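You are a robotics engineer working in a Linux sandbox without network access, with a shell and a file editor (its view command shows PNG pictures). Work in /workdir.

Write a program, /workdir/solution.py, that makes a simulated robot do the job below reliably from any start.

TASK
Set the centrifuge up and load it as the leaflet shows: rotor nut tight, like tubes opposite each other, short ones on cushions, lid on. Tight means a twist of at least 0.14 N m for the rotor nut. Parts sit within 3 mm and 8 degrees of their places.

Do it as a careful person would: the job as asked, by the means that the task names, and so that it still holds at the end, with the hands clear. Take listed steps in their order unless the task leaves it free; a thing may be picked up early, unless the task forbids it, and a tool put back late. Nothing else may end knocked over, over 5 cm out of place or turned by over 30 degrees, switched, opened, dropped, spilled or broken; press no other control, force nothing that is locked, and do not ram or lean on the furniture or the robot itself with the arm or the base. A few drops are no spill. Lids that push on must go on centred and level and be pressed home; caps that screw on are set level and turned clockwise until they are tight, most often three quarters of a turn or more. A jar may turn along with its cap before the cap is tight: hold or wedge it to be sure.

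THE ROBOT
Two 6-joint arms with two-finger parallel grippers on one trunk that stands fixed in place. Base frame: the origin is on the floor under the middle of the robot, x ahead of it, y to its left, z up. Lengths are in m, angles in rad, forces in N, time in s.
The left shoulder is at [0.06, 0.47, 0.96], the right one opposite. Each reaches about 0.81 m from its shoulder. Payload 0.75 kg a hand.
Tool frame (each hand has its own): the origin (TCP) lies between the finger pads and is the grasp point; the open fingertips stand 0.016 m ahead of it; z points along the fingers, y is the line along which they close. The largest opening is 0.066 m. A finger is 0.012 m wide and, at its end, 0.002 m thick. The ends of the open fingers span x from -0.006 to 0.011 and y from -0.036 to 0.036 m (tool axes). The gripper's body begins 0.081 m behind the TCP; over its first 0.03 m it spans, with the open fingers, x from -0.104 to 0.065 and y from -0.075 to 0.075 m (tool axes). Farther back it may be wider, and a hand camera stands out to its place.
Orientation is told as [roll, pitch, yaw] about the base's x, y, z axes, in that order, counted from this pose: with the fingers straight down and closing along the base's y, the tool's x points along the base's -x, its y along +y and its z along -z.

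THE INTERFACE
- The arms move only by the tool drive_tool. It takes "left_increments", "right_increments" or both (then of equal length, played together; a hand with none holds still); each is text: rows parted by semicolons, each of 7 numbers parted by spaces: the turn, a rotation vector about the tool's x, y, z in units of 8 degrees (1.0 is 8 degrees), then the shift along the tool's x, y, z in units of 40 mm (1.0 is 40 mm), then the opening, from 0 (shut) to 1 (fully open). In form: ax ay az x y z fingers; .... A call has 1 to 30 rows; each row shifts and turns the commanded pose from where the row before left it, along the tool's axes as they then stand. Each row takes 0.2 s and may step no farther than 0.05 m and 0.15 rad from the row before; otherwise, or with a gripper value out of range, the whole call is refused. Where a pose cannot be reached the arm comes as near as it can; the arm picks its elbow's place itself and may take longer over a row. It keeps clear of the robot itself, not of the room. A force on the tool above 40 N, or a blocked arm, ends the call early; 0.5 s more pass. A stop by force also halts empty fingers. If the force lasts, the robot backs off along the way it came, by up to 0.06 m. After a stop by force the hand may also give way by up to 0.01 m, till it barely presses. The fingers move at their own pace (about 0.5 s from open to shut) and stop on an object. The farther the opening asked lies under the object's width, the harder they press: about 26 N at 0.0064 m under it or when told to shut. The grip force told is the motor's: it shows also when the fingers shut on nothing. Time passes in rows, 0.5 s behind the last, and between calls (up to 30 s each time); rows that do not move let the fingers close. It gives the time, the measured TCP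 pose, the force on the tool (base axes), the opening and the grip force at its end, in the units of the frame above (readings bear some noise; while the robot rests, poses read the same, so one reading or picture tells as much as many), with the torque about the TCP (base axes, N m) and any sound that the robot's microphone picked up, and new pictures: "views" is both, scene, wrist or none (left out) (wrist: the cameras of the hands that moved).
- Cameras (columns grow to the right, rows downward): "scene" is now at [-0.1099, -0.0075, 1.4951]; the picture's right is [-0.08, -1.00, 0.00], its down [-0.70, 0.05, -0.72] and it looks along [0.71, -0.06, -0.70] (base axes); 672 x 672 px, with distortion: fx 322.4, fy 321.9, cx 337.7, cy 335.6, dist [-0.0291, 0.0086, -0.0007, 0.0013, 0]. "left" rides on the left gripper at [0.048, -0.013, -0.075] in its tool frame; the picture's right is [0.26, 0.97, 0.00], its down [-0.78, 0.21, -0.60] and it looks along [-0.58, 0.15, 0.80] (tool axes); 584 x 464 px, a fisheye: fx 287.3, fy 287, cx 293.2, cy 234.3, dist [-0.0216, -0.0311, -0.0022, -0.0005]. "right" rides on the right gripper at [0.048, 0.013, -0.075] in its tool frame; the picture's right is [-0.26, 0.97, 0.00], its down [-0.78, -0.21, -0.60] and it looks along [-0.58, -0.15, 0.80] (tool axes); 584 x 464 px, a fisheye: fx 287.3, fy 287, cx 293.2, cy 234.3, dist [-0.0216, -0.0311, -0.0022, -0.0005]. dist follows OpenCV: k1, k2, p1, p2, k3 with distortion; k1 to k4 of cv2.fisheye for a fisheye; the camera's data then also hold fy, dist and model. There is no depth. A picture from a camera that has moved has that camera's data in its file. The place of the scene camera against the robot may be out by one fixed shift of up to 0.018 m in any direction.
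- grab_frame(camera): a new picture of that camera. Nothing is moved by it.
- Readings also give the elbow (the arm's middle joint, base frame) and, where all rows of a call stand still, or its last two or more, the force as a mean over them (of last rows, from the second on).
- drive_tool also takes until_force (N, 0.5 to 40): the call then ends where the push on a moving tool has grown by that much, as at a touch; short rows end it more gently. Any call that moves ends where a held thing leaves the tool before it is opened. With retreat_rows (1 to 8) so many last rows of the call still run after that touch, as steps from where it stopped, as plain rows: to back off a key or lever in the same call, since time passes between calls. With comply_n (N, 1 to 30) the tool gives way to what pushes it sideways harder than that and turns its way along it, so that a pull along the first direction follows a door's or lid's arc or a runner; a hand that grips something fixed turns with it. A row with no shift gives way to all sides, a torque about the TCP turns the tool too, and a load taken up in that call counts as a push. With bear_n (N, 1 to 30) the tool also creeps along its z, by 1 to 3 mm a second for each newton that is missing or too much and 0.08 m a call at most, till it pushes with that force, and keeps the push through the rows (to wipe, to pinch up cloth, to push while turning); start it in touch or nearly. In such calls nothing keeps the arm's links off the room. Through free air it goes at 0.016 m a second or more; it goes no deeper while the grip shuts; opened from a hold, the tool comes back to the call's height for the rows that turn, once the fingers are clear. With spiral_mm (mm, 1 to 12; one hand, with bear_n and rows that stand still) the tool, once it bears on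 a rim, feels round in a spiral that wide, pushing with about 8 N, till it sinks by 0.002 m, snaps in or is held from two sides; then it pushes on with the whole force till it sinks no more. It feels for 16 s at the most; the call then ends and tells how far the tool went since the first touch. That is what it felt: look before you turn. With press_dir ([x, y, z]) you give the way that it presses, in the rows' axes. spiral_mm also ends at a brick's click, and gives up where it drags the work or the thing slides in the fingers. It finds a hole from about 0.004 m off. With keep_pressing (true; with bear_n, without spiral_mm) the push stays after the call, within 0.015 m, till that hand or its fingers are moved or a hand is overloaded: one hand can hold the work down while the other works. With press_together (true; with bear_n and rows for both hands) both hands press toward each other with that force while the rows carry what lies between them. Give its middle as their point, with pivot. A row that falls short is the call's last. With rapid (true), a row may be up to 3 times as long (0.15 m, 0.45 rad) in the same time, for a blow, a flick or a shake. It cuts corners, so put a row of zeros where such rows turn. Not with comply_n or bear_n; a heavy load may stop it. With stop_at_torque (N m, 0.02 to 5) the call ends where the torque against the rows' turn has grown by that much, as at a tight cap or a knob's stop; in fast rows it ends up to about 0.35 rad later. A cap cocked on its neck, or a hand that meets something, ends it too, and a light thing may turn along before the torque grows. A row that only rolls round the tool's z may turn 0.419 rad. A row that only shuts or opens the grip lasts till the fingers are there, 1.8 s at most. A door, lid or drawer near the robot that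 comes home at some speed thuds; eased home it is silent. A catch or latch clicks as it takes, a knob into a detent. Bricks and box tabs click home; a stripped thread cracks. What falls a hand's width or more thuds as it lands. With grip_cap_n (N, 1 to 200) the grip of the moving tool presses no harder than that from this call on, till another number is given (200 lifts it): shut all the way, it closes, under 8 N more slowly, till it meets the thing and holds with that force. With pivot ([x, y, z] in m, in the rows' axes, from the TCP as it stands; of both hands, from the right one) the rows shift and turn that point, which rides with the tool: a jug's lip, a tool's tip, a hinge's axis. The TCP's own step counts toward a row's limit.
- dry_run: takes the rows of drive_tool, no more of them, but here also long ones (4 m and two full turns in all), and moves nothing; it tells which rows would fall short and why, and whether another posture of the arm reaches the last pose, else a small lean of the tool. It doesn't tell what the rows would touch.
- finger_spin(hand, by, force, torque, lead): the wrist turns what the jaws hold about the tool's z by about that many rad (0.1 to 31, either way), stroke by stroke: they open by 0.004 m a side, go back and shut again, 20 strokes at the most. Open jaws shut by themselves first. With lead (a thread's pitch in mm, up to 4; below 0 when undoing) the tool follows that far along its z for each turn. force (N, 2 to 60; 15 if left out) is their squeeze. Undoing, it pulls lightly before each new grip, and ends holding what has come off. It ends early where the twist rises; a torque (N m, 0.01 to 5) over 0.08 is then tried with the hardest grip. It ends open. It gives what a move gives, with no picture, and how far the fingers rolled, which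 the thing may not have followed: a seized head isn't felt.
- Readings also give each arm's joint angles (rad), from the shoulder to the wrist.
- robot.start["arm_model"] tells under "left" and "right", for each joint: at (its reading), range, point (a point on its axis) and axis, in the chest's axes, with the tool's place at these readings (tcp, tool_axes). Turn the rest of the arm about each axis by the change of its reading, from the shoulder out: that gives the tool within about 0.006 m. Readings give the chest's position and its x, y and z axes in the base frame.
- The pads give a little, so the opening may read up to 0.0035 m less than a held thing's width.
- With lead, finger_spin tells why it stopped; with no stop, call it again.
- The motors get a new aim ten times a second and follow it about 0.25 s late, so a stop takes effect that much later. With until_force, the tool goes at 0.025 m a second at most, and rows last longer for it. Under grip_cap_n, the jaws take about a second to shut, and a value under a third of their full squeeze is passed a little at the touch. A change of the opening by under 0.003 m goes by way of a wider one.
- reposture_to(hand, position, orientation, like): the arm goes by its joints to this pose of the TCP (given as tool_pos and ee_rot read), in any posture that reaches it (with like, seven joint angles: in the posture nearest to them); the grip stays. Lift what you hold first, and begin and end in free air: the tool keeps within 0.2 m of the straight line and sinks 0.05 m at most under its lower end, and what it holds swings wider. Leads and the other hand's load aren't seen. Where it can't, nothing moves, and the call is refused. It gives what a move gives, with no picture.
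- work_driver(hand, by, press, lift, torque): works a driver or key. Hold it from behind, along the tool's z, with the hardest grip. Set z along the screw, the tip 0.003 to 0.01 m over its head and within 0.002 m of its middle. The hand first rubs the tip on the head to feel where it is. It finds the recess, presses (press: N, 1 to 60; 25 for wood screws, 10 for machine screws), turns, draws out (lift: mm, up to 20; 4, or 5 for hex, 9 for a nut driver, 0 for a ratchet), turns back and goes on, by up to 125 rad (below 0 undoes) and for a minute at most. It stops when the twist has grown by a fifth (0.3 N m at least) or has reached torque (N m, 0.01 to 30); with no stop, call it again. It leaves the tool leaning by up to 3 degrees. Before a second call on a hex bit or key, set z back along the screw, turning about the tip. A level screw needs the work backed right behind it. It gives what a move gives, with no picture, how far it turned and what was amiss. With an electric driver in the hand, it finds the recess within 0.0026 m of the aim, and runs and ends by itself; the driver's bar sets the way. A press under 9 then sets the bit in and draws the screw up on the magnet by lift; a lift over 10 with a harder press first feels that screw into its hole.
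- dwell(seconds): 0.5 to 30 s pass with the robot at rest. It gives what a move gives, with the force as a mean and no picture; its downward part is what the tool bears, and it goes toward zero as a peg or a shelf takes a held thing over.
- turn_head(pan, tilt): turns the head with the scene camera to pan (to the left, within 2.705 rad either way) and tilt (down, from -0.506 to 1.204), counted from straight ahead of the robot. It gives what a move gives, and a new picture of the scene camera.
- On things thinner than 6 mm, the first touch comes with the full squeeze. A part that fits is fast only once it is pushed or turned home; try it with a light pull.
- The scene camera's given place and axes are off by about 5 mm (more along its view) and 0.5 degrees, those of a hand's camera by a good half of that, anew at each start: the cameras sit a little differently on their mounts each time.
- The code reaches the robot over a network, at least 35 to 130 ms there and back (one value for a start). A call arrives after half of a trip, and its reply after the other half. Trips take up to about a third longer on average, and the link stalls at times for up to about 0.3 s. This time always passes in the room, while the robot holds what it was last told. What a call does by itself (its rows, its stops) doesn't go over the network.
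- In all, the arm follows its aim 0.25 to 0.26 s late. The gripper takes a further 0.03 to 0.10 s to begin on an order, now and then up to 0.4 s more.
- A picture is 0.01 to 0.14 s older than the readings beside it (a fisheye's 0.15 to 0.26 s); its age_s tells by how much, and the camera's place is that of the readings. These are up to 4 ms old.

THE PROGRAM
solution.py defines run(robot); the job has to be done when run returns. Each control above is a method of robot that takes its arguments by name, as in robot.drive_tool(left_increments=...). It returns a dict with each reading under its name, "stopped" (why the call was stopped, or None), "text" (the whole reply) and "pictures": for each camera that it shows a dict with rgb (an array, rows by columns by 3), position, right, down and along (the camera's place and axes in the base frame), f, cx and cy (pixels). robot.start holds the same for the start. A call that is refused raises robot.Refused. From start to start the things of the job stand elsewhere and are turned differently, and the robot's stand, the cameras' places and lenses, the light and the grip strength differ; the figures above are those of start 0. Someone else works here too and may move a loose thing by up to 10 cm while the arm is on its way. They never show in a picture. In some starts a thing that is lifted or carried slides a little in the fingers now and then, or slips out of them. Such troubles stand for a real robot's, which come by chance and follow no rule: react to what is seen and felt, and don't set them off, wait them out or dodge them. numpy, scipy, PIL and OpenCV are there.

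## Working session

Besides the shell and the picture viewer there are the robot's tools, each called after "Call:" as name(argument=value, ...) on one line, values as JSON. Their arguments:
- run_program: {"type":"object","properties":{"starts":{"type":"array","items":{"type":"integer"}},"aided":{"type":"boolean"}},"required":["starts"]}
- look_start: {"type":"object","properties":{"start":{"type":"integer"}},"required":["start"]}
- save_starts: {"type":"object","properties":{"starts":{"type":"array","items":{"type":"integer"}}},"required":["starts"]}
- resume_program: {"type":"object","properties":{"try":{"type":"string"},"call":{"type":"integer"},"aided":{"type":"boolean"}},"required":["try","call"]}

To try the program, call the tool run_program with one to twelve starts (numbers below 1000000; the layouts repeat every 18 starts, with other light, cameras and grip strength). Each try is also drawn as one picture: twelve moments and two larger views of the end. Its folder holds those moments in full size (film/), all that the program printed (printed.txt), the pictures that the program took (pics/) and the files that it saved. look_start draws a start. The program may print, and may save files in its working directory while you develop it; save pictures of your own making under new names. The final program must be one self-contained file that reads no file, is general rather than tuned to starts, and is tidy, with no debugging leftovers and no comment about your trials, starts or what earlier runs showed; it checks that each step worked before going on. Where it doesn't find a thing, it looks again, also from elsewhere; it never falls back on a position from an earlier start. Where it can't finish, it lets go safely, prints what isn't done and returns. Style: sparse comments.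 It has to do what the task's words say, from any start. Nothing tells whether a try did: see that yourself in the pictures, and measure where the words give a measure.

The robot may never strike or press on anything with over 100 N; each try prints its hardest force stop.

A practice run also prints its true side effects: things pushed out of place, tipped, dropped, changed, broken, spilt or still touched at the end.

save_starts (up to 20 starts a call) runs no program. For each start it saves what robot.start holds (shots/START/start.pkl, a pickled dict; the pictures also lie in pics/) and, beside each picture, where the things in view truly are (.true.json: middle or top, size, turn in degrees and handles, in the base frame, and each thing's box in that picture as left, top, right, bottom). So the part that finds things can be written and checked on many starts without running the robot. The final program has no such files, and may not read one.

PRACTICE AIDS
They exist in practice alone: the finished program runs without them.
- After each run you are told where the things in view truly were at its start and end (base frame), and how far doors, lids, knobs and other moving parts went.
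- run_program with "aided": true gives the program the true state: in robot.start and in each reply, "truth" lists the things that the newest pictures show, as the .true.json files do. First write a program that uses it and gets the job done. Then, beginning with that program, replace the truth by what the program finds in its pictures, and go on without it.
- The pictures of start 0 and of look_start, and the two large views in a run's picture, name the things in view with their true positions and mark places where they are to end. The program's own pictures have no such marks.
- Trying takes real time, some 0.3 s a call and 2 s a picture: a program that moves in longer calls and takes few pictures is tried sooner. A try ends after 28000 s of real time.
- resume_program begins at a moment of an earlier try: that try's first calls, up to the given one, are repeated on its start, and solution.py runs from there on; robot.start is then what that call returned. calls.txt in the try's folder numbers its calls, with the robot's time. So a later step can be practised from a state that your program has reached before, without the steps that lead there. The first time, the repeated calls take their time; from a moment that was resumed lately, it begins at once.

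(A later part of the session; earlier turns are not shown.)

```bash
cd /workdir && sed -n 1,226p src/p8_job.py | grep -v '#D$'
```

```text
# ---------------------------------------------------------------- picking and placing

def gripped(kind, hold):
    """A part's pose in the hand once the pads have squared it between them."""
    point, direction = carry(hold, [0, 0, kind.grip_height]) * [1, 0, 1], unit(axis(hold) * [1, 0, 1])
    T = twist([*np.cross(axis(hold), direction), 0, 0, 0]) @ hold
    return move(point - carry(T, [0, 0, kind.grip_height])) @ T


class Handler(Station):
    def miss(self, part, grip, why):
        self.bench.forget(part)
        self.planner.failed.append(grip)
        raise Trouble(why % part.kind.name)

    def approach(self, arm, part, seat):
        """Brings the open hand over a part, and looks at it from there."""
        bench, kind = self.bench, part.kind
        arm.fix, self.watcher = np.eye(4), None if self.watcher is arm else self.watcher
        T = self.planner.grip(arm, part, seat)[1]
        for inertia in (0.15, 0.6, 3):
            self.planner.failed.append(T)
            self.travel(arm, arm.joints(standoff(T)), kind.opening)
            self.planner.failed.pop()
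            view, before = arm.look(), part.T
            self.notice(view, part)
            view = bench.unhidden(view, part)
            matched = bench.refine([view], part, 8 * MM)
            if matched < 0.35:
                part.T = before
                self.miss(part, T, 'the %s is not where it was')
            cost, T = self.planner.grip(arm, part, seat, inertia)
            if cost > HOPELESS:
                break
            if norm(untwist(inv(T) @ arm.pose())[:3]) < 0.6:
                return view, T
        raise Trouble('no grip was found on the %s' % kind.name)

    def pick(self, arm, part, seat):
        bench, kind = self.bench, part.kind
        far, T = self.approach(arm, part, seat)
        arm.glide(move(0, 0, 0.065) @ T, move(0, 0, 0.028) @ T)
        near, before = bench.unhidden(arm.look(), part), part.T
        bench.refine([far, near], part, 0)
        part.T, matched = fit([near], part.outline, part.T, spread(0.5 * (kind not in TUBES), [3, 3, 0.5]), move(part.middle()), (3, 2, 2))
        point = [0, 0, kind.grip_height - seat.lower_grip]
        shift = carry(part.T, point) - carry(before, point)
        if matched < 0.3 or norm(shift) > 0.03:
            self.miss(part, T, 'the %s is not where it was')
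        T = move(shift) @ T
        arm.settle(T, spread(1.5, [0.7, 1, 1]))
        arm.jaws(0)
        if abs(arm.opening - 2 * kind.grip_radius) > (7.5 if seat.lower_grip else 4) * MM:
            self.miss(part, T, 'the fingers missed the %s')
        arm.held, arm.hold, arm.source = part, gripped(kind, inv(arm.pose()) @ part.T), pos(part.T)
        self.lift(arm, 0.03 * UP if part.lying() else (0.06 if bench.aboard(part) else 0.03) * axis(part.T))

    def find_held(self, arm, views, seat):
        """The pose of the held part in pictures, also where it has slid or swung in the fingers."""
        part = arm.held
        shape, about, sigma = seat.showing(seat.offset(part)[2]), arm.pose() @ move(PAD), spread([1.5, 4, 1.5], [2, 1, 2])
        if part.kind.lies:
            T, lean = part.T, steps(0.05, 0.0125)
            for twists in (grid(0, steps(0.3, 0.025), 0, steps(7 * MM, MM), 0, steps(9 * MM, 1.5 * MM)),
                           grid(lean, 0, lean, 0, steps(MM, 0.5 * MM), 0),
                           grid(0, steps(0.15, 0.0125), 0, steps(3 * MM, 0.5 * MM), 0, steps(4 * MM, MM))):
                T = search(views, shape, T, twists, about, 1.2 * sigma)
            T, matched = fit(views, shape, T, 1.2 * sigma, about, (3, 2, 2, 2), part.T)
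        else:
            T = search(views, shape, part.T, grid(0, 0, steps(0.3, 0.03), 0, 0, 0)) if part.kind is ROTOR else part.T
            T, matched = fit(views, shape, T, sigma, about, (8, 6, 4, 3, 2, 2))
            if matched < 0.75:
                slid = search(views, shape, T, grid(0, steps(0.35, 0.05), 0, steps(0.008, 0.002), 0, steps(0.01, 0.002)), about)
                slid, better = fit(views, shape, slid, sigma, about)
                T = slid if better > matched + 0.08 else T
        return T

    def measure(self, arm, seat, earlier=None):
        """Finds the held part against its seat. An earlier picture shows the same hold before another background."""
        part, own = arm.held, arm.look()
        views = [own] if isinstance(seat, Stopover) else self.sight(arm, own)
        if not views:
            return False
        arm.correct(np.eye(4))
        if earlier:
            earlier.T = own.T
        if earlier or not part.kind.lies:
            part.T = self.find_held(arm, (views if own in views else [own]) + ([earlier] if earlier else []), seat)
            arm.hold = inv(arm.pose()) @ part.T
        if own not in views:
            shape = seat.showing(seat.offset(part)[2])
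            T, matched = fit(views, shape, part.T, spread(0.5, [3, 3, 2]), move(part.middle()), (8, 6, 4, 3, 2, 2))
            arm.correct(T @ inv(part.T))
        if seat.host.kind is SLEEVE:
            clear, host = [view.without(part.hulls()) for view in views], seat.host
            T, matched = fit(clear, collar_outline, host.T, spread(0, [0.7, 0.7, 0.3]), spans=(4, 3, 2, 2))
            host.T = T if matched > 0.55 else host.T
        return True

    def coax(self, arm, seat, spin):
        """Lifts, shifts and twists a part that has caught on a rim. Returns whether it came free."""
        caught = seat.offset(arm.held)[2]
        entered = caught < seat.sunk - 2.8 * MM and seat.sunk
        for k in range(6 if entered else 3):
            aside = (1.0 if entered else 1.5) * (1 + 0.1 * k) * MM * np.array([np.cos(2.4 * k), np.sin(2.4 * k)])
            hand = spin @ rz((-1) ** k * 0.17) @ inv(arm.hold)
            arm.nudge(seat.pose() @ move(*aside, caught + (2.5 if entered else 4) * MM) @ hand, 0)
            stopped = arm.nudge(seat.pose() @ move(*aside, caught - (5 if entered else 3.5) * MM) @ hand, 0)
            if stopped or seat.offset(arm.held)[2] < caught - 2.2 * MM:
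                return not stopped
        return False

    def lower(self, arm, seat, spin):
        """Feeds the held part down its seat's axis in even steps. Returns whether it went all the way."""
        owed, free, patience, unloaded = 0.0, arm.bias, 2, arm.force[2]
        for _ in range(50):
            *off, height = seat.offset(arm.held)
            free = arm.bias if owed < MM else free
            at_rim = height > seat.enough and any(-8 * MM < height - rim < 1.5 * MM for rim in seat.rims)
            landing = isinstance(seat, Stopover) and height < 3 * MM
            unloaded = unloaded if landing else arm.force[2]
            if height < seat.release + MM or landing and (owed > 1.5 * MM or arm.force[2] > unloaded + 4):
                break
            if owed > (3.2 if at_rim else 6) * MM:
                arm.bias, owed, patience = free, 0.0, patience - 1
                if at_rim and patience >= 0 and self.coax(arm, seat, spin):
                    continue
                break
            to_rim = min((height - rim for rim in seat.rims if height > rim), default=None)
            if to_rim is None:
                step, off = 10 * MM if height < seat.rims[-1] - 6 * MM else 5 * MM, 0.5 * np.array(off)
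            else:
                step, off = 5 * MM if to_rim < 4.5 * MM else (to_rim - 2.5 * MM) / np.ceil((to_rim - 2.5 * MM) / 0.007), (0, 0)
            step = min(3.5 * MM if landing else step, height - seat.release + MM)
            if arm.nudge(seat.pose() @ move(*off, height - step) @ spin @ inv(arm.hold)):
                break
            owed = max(0, owed + 0.7 * step - height + seat.offset(arm.held)[2])
        arm.bias = free
        return seat.offset(arm.held)[2] < seat.release + MM

    def poise(self, arm, seat):
        """Holds the part over its seat, measured. Returns its turn about the seat's axis."""
        for _ in range(3):
            cost, spin = self.planner.spin(arm, seat)
            if cost > HOPELESS:
                break
            ready, home = (seat.pose(height) @ spin @ inv(arm.hold) for height in (seat.rims[0] + 0.022, seat.release))
            above = move(0, 0, max(0.02, CARRY_HEIGHT - carry(ready @ arm.hold, np.vstack(seat.kind.hulls))[:, 2].min())) @ ready
            if not isinstance(seat, Stopover):
                self.watch(arm.twin, arm.joints(np.array([above, ready, home])))
            self.travel(arm, arm.joints(above))
            earlier = arm.look() if seat.kind.lies else None
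            arm.glide(ready)
            found = self.measure(arm, seat, earlier)
            if found and axis(arm.held.T) @ axis(seat.pose()) > np.cos(10 * DEG):
                return spin
            self.lift(arm)
            if not found:
                self.relocate(arm.twin, self.bench.machine.T)
        raise Trouble('the %s could not be held over its place' % seat.kind.name)

    def insert(self, arm, seat):
        for attempt in range(5):  #R for _ in range(5):
            spin = self.poise(arm, seat)
            if not (self.lower(arm, seat, spin) and seat.kind.lies or isinstance(seat, Stopover)):
                arm.slacken()
                self.measure(arm, seat)
            x, y, height = seat.offset(arm.held)
            if height < seat.enough and (np.hypot(x, y) < 4.5 * MM or isinstance(seat, Stopover)):
                return spin
            self.lift(arm, max(seat.rims[0] + 0.012 - height, 0.008) * axis(seat.pose()))
        raise Trouble('the %s would not go in' % seat.kind.name)

    def turn_back(self, arm, seat, spin):
        """Steers the rotor by a part that is in it, if it has turned away."""
        bench, height = self.bench, seat.offset(arm.held)[2]
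        if seat.sunk and seat.kind is not CUSHION and abs(bench.rotor_turn() - ROTOR_TURN) > 3 * DEG:
            for _ in range(2):
                bench.turn_rotor(np.clip(ROTOR_TURN - bench.rotor_turn(), -3 * DEG, 3 * DEG))
                arm.nudge(seat.pose(height) @ spin @ inv(arm.hold))

    def place(self, arm, seat):
        part, fell = arm.held, False
        try:
            self.turn_back(arm, seat, self.insert(arm, seat))
        except Trouble as trouble:
            fell = arm.dropped() and seat.catches(part)
            if not fell:
                raise
            print(trouble)
        arm.slacken()
        part.T, arm.held = seat.pose(), None
        arm.jaws(2 * seat.kind.grip_radius + seat.gape)
        self.lift(arm, 0.02 * axis(seat.pose()))
        if not isinstance(seat, Stopover):
            self.inspect(arm, seat, part, fell)
            part.seated, seat.part = True, part

    def inspect(self, arm, seat, part, fell=False):
        """Makes sure that a part has stayed in its seat, or has fallen into it."""
        views, shape, kind = self.sight(arm), seat.showing(0), seat.kind
        part.T = seat.pose()
        if not views and (kind is CUSHION or not fell):
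            return
```

```bash
cd /workdir && grep -n "def inspect" -A14 src/p8_job.py; python3 - <<'EOF'
import cv2, numpy as np, glob
ims=[]
for n in (522,523,536,537,552,553,569,570,574,575,577,579):
    f=glob.glob('/workdir/runs/039_start223/pics/%03d_*.png'%n)[0]
    im=cv2.imread(f); im=(255*(im/255.)**(1/1.3)).astype(np.uint8)[::-1,::-1].copy()
    im=cv2.resize(im,None,fx=0.85,fy=0.85); cv2.putText(im,f[-13:],(4,16),0,0.55,(0,255,255),1); ims.append(im)
cv2.imwrite('v/a.png',np.vstack([np.hstack(ims[i:i+4]) for i in range(0,12,4)]))
EOF
sed -n 440,540p runs/039_start223/calls.txt | awk '{printf "%s %s %s | ", $1,$2,substr($4,1,4)} END {print ""}'
```

```text
221:    def inspect(self, arm, seat, part, fell=False):
222-        """Makes sure that a part has stayed in its seat, or has fallen into it."""
223-        views, shape, kind = self.sight(arm), seat.showing(0), seat.kind
224-        part.T = seat.pose()
225-        if not views and (kind is CUSHION or not fell):
226-            return
227-        if kind is CUSHION:
228-            collar = views[0].project(carry(seat.host.T, hoop(0.0098, SLEEVE.length, 36, ANY)[:, :3]))
229-            note('  collar %.2f' % views[0].at(views[0].mask(None), collar).mean())  #D
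230-            show('after', views[0], collar_outline, seat.host.T)  #D
231-            if views[0].at(views[0].mask(None), collar).mean() > 0.2:
232-                part.T = seat.pose(seat.enough)
233-                raise Trouble('the cushion has not gone down its sleeve')
234-            return
235-        turns, heights = steps(0.52 * (fell and kind is ROTOR), 0.04), np.arange(-0.004, seat.enough + (0.03 if fell else 0.01), 0.002)
440 685.4 grab | 441 685.5 grab | 442 686.9 repo | 443 687.9 repo | 444 688.7 repo | 445 689.5 repo | 446 690.3 repo | 447 691.2 repo | 448 692.0 repo | 449 692.8 repo | 450 693.7 repo | 451 694.5 repo | 452 695.3 repo | 453 696.1 repo | 454 697.1 driv | 455 699.1 driv | 456 699.2 grab | 457 699.3 grab | 458 705.0 driv | 459 705.1 grab | 460 708.2 driv | 461 708.3 grab | 462 709.2 repo | 463 710.0 repo | 464 710.8 repo | 465 711.6 repo | 466 712.4 repo | 467 713.2 repo | 468 714.4 driv | 469 717.4 driv | 470 718.9 driv | 471 721.8 driv | 472 721.9 grab | 473 723.1 driv | 474 723.2 grab | 475 723.3 grab | 476 724.7 repo | 477 725.6 repo | 478 726.4 repo | 479 727.2 repo | 480 728.0 repo | 481 728.9 repo | 482 729.7 repo | 483 730.5 repo | 484 731.4 repo | 485 732.2 repo | 486 733.4 driv | 487 735.4 driv | 488 735.5 grab | 489 735.5 grab | 490 740.7 driv | 491 740.8 grab | 492 743.1 driv | 493 743.2 grab | 494 744.1 repo | 495 744.9 repo | 496 745.7 repo | 497 746.9 driv | 498 749.5 driv | 499 753.0 driv | 500 758.8 driv | 501 758.9 grab | 502 760.1 driv | 503 760.2 grab | 504 760.3 grab | 505 761.4 repo | 506 762.2 repo | 507 763.0 repo | 508 763.8 repo | 509 764.6 repo | 510 765.4 repo | 511 766.2 repo | 512 767.1 repo | 513 768.0 repo | 514 768.9 repo | 515 769.7 repo | 516 770.5 repo | 517 771.5 repo | 518 772.3 repo | 519 773.1 repo | 520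 773.2 grab | 521 773.3 grab | 522 774.2 repo | 523 775.8 driv | 524 777.9 driv | 525 778.0 grab | 526 778.1 grab | 527 782.7 driv | 528 782.8 grab | 529 785.4 driv | 530 785.4 grab | 531 786.3 repo | 532 787.1 repo | 533 787.9 repo | 534 788.7 repo | 535 789.9 driv | 536 792.5 driv | 537 796.4 driv | 538 800.6 driv | 539 800.7 grab | 540 801.9 driv | 
```

View /workdir/v/a.png

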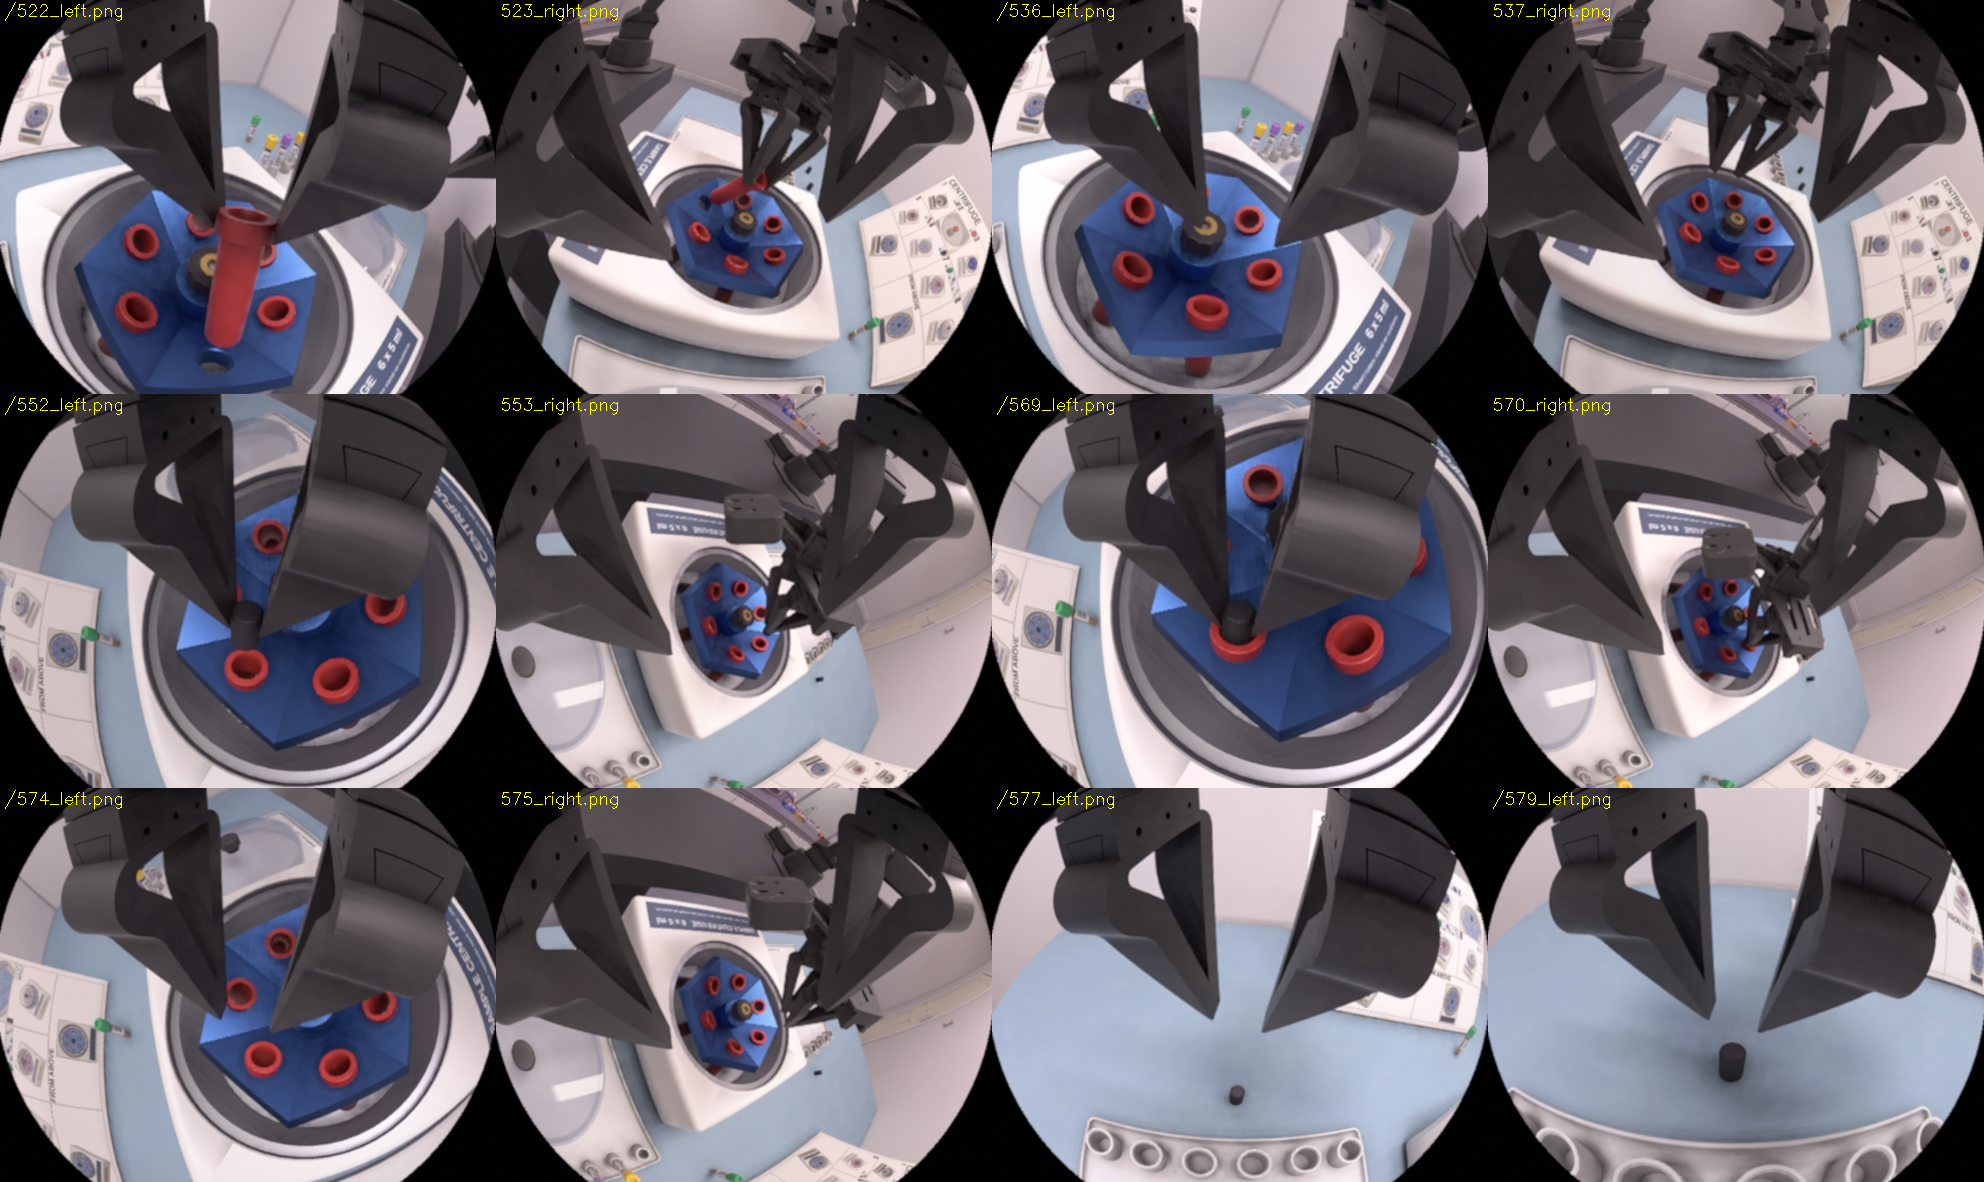

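```bash
cd /workdir && python3 - <<'EOF'
import cv2, numpy as np, glob
ims=[]
for n in (591,592,603,604,608,609,611,614,617,619,623,625):
    f=glob.glob('/workdir/runs/039_start223/pics/%03d_*.png'%n)[0]
    im=cv2.imread(f); im=(255*(im/255.)**(1/1.3)).astype(np.uint8)[::-1,::-1].copy()
    im=cv2.resize(im,None,fx=0.85,fy=0.85); cv2.putText(im,f[-13:],(4,16),0,0.55,(0,255,255),1); ims.append(im)
cv2.imwrite('v/a.png',np.vstack([np.hstack(ims[i:i+4]) for i in range(0,12,4)]))
EOF
grep -n "def mask" -A22 src/p2_vision.py; grep -n "def sight" -A32 src/p7_see.py | grep -v '#D$'
```

```text
146:    def mask(self, hue, shade=0.5):
147-        """Where the picture has a hue (in degrees from red toward blue) or, for None, is darker than a shade of grey."""
148-        log = np.log(self.rgb + 14)
149-        strength, angle = cv2.cartToPolar(log[..., 0] - log[..., 1], log[..., 2] - log[..., 1])
150-        if hue is None:
151-            grey, width = cv2.max(cv2.max(self.rgb[..., 0], self.rgb[..., 1]), self.rgb[..., 2]), 31 if self.fisheye else 7
152-            around = cv2.morphologyEx(cv2.resize(grey, None, fx=0.25, fy=0.25), cv2.MORPH_CLOSE, np.ones((width, width)))
153-            grey = grey / np.clip(cv2.resize(around, tuple(self.size)), 1, self.exposure)
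154-            found = (grey < shade) & (strength < 0.3) & (self.blind == 0)
155-            labels = cv2.connectedComponents(found.astype(np.uint8))[1]
156-            return (np.bincount(labels[found & (grey < 0.82 * shade)], minlength=labels.max() + 1) > 1)[labels]
157-        return (np.cos(angle - hue * DEG) > np.cos(22 * DEG)) & (strength > (0.42 if hue > 90 else 0.27)) & (self.blind == 0)
158-
159-    def blobs(self, hue):
160-        if hue not in self.patches:
161-            masks = [self.mask(hue, shade) for shade in SHADES] if hue is None else [self.mask(hue)]
162-            contours = [c for mask in masks for c in cv2.findContours(mask.astype(np.uint8), cv2.RETR_LIST, cv2.CHAIN_APPROX_SIMPLE)[0]]
163-            self.patches[hue] = [Blob((c + [[0.4, 0], [-0.4, 0], [0, 0.4], [0, -0.4]]).reshape(-1, 2))
164-                                 for c in contours if cv2.contourArea(c, True) < -5]
165-        return self.patches[hue]
166-
167-    def within(self, blob, hue):
168-        """The blobs whose middles lie in a blob."""
310:    def sight(self, arm, own=None):
311-        """Pictures of the bowl from a working hand and from the watching one, each set right by the centrifuge."""
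312-        views = [own or arm.look()] + ([arm.twin.look()] if self.watcher is arm.twin else [])
313-        for rotor in self.bench.all(ROTOR, True):
314-            self.track(rotor, views)
315-        return [view if view.arm is arm else view.without(arm.hulls()) for view in views if self.anchor(view, self.bench.landmark)]
```

View /workdir/v/a.png

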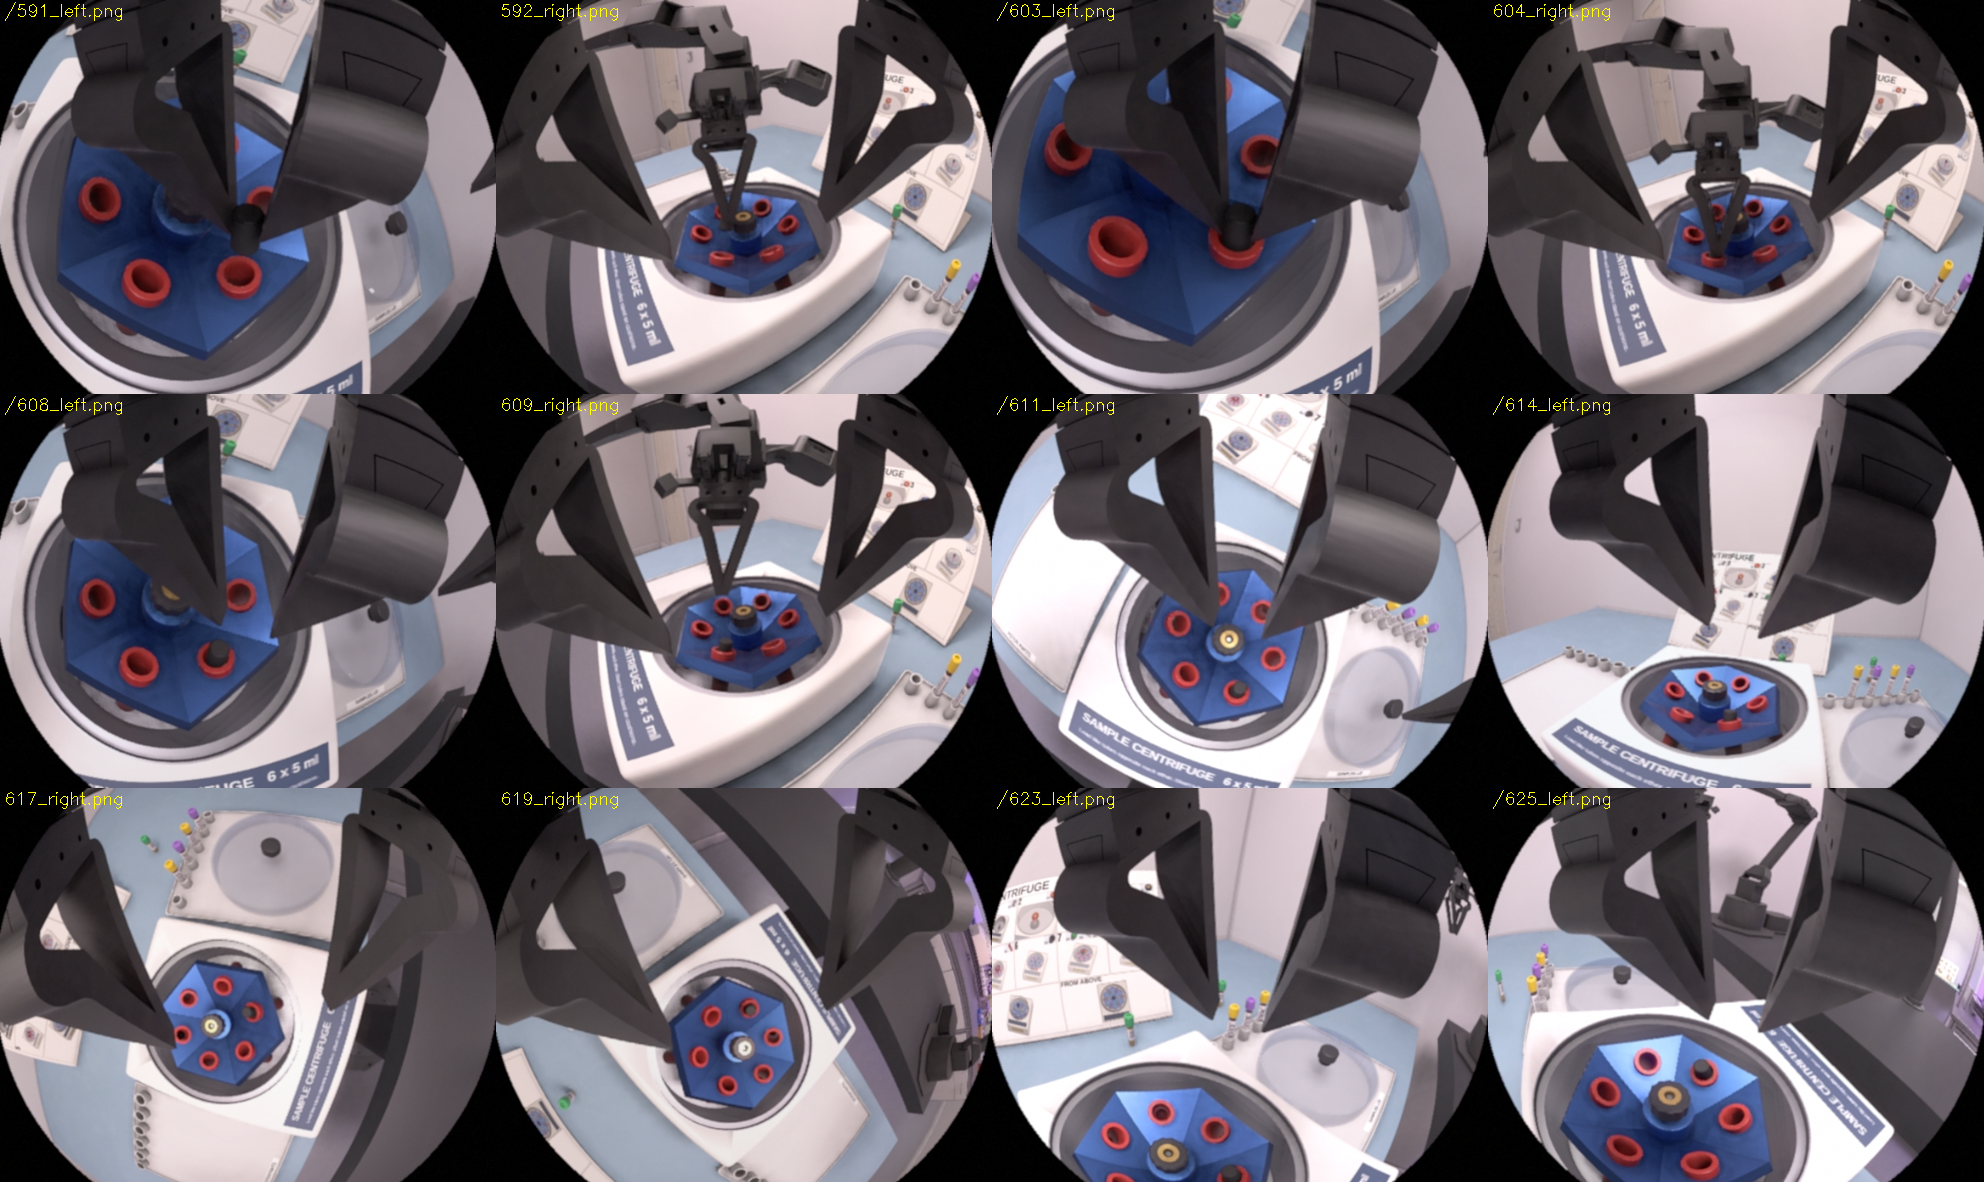

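```bash
cd /workdir && python3 - <<'EOF'
import cv2, numpy as np, glob
ims=[]
for n in (625,627,637,639,641,643,645,647,649,651,654,657):
    f=glob.glob('/workdir/runs/039_start223/pics/%03d_*.png'%n)[0]
    im=cv2.imread(f); im=(255*(im/255.)**(1/1.3)).astype(np.uint8)[::-1,::-1].copy()
    im=cv2.resize(im,None,fx=0.85,fy=0.85); cv2.putText(im,f[-13:],(4,16),0,0.55,(0,255,255),1); ims.append(im)
cv2.imwrite('v/a.png',np.vstack([np.hstack(ims[i:i+4]) for i in range(0,12,4)]))
EOF
sed -n 1,110p src/p6_plan.py | grep -v '#D$'; grep -n "^CUSHION" -A3 src/p3_things.py;  grep -n "^SLEEVE" -A3 src/p3_things.py; grep -n "def lift" -A14 src/p7_see.py; grep -n "def bear" -A14 src/p4_arm.py
```

```text
# ---------------------------------------------------------------- choosing grips, ways and viewpoints

TILTS, TURNS = steps(155 * DEG, 5 * DEG), np.arange(24) * 15 * DEG
EASY, HOPELESS = 5, 45
GAPE, CARRY_HEIGHT = 0.010, TABLE + 0.14
TIPPING = np.arange(15) * 10 * DEG


class Seat:
    """A part's place on a host. Heights count up its axis: the rims that it passes on its way in, where it is let go,
    and how far in it must have got by then. Seated, it is out of sight up to sunk."""

    lower_grip = 0.0

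    def __init__(self, kind, host, local, rims, release, enough, sunk=0.0, gape=0.008):
        self.kind, self.host, self.local, self.part = kind, host, local, None
        self.rims, self.release, self.enough, self.sunk, self.gape = rims, release, enough, sunk, gape

    def pose(self, height=0.0):
        return self.host.T @ self.local @ move(0, 0, height)

    def offset(self, part):
        return pos(inv(self.pose()) @ part.T)

    def catches(self, part):
        """Whether a part that falls from where it is may land in the seat. A cushion could not be seen there."""
        x, y, height = self.offset(part)
        return np.hypot(x, y) < 0.02 and height < self.rims[0] + (0.004 if self.kind is CUSHION else 0.1)

    def showing(self, height):
        def outline(eye):
            E = self.kind.outline(eye)
            E[:, 6:] *= self.kind is not CUSHION
            return E[E[:, 2] + height > self.sunk - MM] if self.sunk else E
        return outline


class Stopover(Seat):
    """A place to stand a part on for a while."""

    def __init__(self, kind, point):
        super().__init__(kind, Part(None, move(point)), np.eye(4), (0.0,), -0.007, 0.006, gape=0.022)

    def catches(self, part):
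        return False


class Bed(Stopover):
    """A place to lay a fallen part down on, turned so that it can be taken by its top. Any grip along it will do."""

    def __init__(self, kind, point, lower_grip):
        super().__init__(kind, point)
        self.lower_grip = lower_grip


def raised(T, floor):
    """Tool poses, lifted a little where the fingertips would touch a surface."""
    tips = carry(T, finger_hulls(0.02)[0][:4])[..., 2].min(-1)
    return move(0, 0, np.clip(floor + 2 * MM - tips, 0, 4 * MM)) @ T


def grips(kind):
    """The tool in a part's frame, for all tilts about the line of the pads and all turns round the part."""
    return raised(move(0, 0, kind.grip_height) @ rz(TURNS) @ ry(np.pi - TILTS[:, None]) @ move(-PAD), 0)


def awkward(kind):
    """A cost for each tilt of the grip: the hand's camera should see a slim part a little from the side."""
    tilts = TILTS[:, None] / DEG - 22 * kind.lies
    return np.minimum((tilts / 45) ** 2, 2.9) + (tilts < -6 - 6 * kind.lies)


def strain(q, care=1.0):
    """The cost of a posture. With more care it shuns the stretched arm, which steers badly."""
    nearness, spare_reach = np.minimum(q - LOW, HIGH - q), 2 * FORE * (1 - np.cos((q[..., 2] - CRANK) / 2))
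    cost = (3 * np.exp(-np.maximum(nearness, 0) / 0.08).sum(-1) + care * np.exp(-spare_reach / 0.009)
            + 0.1 * abs(q[..., 3]) + 0.05 * abs(q[..., 5]))
    return np.where(nearness.min(-1) > 0, cost, np.inf)


def standoff(T):
    """The pose from which the camera sees a grip's place from clear above everything."""
    back = T @ move(0, 0, -0.1 / np.maximum(-axis(T)[..., 2], 0.6))
    return move(0, 0, np.maximum(0.02, CARRY_HEIGHT + 0.02 - back[..., 2, 3])) @ back


class Planner:
    def __init__(self, bench):
        self.bench, self.failed, self.barred = bench, [], lambda points: np.zeros(len(points), bool)

    def crowding(self, arm, poses, opening, without):
        """Grows from 0 to 10 as the hand's margin to its surroundings is used up."""
        P = hand_points(arm.side, opening)
        margin = 3 * MM + 0.08 * np.minimum(0.0165 - P[:, 2], 0.12)
        W = carry(poses, P)
        gap = np.minimum(self.bench.gap(W, without, 0.013), W[..., 2] - TABLE + 2 * MM)
        return 10 * np.maximum(1 - gap / margin, 0).max(-1) ** 2

    def cost(self, arm, stages, opening, without=(), extra=0.0, care=1.0):
        cost = np.max([strain(arm.joints(T), care) for T in stages], 0) + extra
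        for T in stages:
            hopeful = cost < HOPELESS
            if hopeful.any():
                cost[hopeful] += self.crowding(arm, T[hopeful], opening, without)
        return cost

    def grasps(self, part, lower=0.0):
        T = part.T @ move(0, 0, -lower) @ grips(part.kind)
216:CUSHION = Kind('cushion', 2, None, [(0.0065, 0.0007, 0.0197, DARK)], (0.017, 0.0065), lies=True, gape=0.007)
217-GREEN_TUBE = tube('green tube', -148, GREEN, 0.0627)
218-PURPLE_TUBE = tube('purple tube', 57, PURPLE, 0.0827)
219-YELLOW_TUBE = tube('yellow tube', -84, YELLOW, 0.0827)
214:SLEEVE = Kind('sleeve', 6, 4, [(0.0092, 0.0018, 0.0573, RED), (0.0115, 0.0573, 0.066, RED)], (0.062, 0.0115),
215-              [(0.0082, 0.066, DARK)], lies=True)
216-CUSHION = Kind('cushion', 2, None, [(0.0065, 0.0007, 0.0197, DARK)], (0.017, 0.0065), lies=True, gape=0.007)
217-GREEN_TUBE = tube('green tube', -148, GREEN, 0.0627)
45:    def lift(self, arm, first_step=0.01 * UP):
46-        T = move(first_step) @ arm.pose()
47-        lowest = carry(T @ arm.hold, np.vstack(arm.held.kind.hulls))[:, 2].min() if arm.held else T[2, 3] - 0.03
48-        arm.glide(T, move(0, 0, max(0.005, CARRY_HEIGHT - lowest)) @ T)
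49-
50-    def park(self, arm):
51-        if abs(arm.q - self.home(arm)).max() > 0.1:
52-            self.travel(arm, self.home(arm))
53-
54-    def overview(self):
55-        view = View(self.robot.grab_frame(camera='scene')['pictures']['scene'], self.scene_white)
56-        view.T = self.scene_fix @ view.T
57-        return view.without([hull for arm in self.arms for hull in arm.hulls()])
58-
59-    def wake(self):
156:    def bear(self, direction, force, **options):
157-        self.drive(np.zeros((1 if options else 15, 6)), bear_n=force, press_dir=(direction @ self.pose()[:3, :3]).tolist(), **options)
158-
159-    def follow(self, path, speed=1.0):
160-        """Goes through joint angles, easing in and out, and leads each joint by its sag and its friction."""
161-        orders = [self.order]
162-        for a, b in zip([self.q, *path], path):
163-            moving = abs(b - a) > 0.05 * DEG
164-            self.taut, before = np.where(moving, np.sign(b - a), self.taut), self.taut
165-            orders.append(np.where(moving & (self.taut != before), a + self.lead(b) - 0.2 * self.taut * PLAY, orders[-1]))
166-            orders.append(np.where(moving, b + self.lead(b), orders[-1]))
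167-        fine = np.vstack([orders[0]] + [np.linspace(a, b, 5)[1:] for a, b in zip(orders, orders[1:])])
168-        T = forward(self.side, fine)
169-        d = untwist(inv(T[:-1]) @ T[1:])
170-        effort = np.max([norm(d[:, :3]) / 0.125, norm(d[:, 3:]) / 0.04, abs(np.diff(fine, axis=0)).max(1) / 0.14], 0)
```

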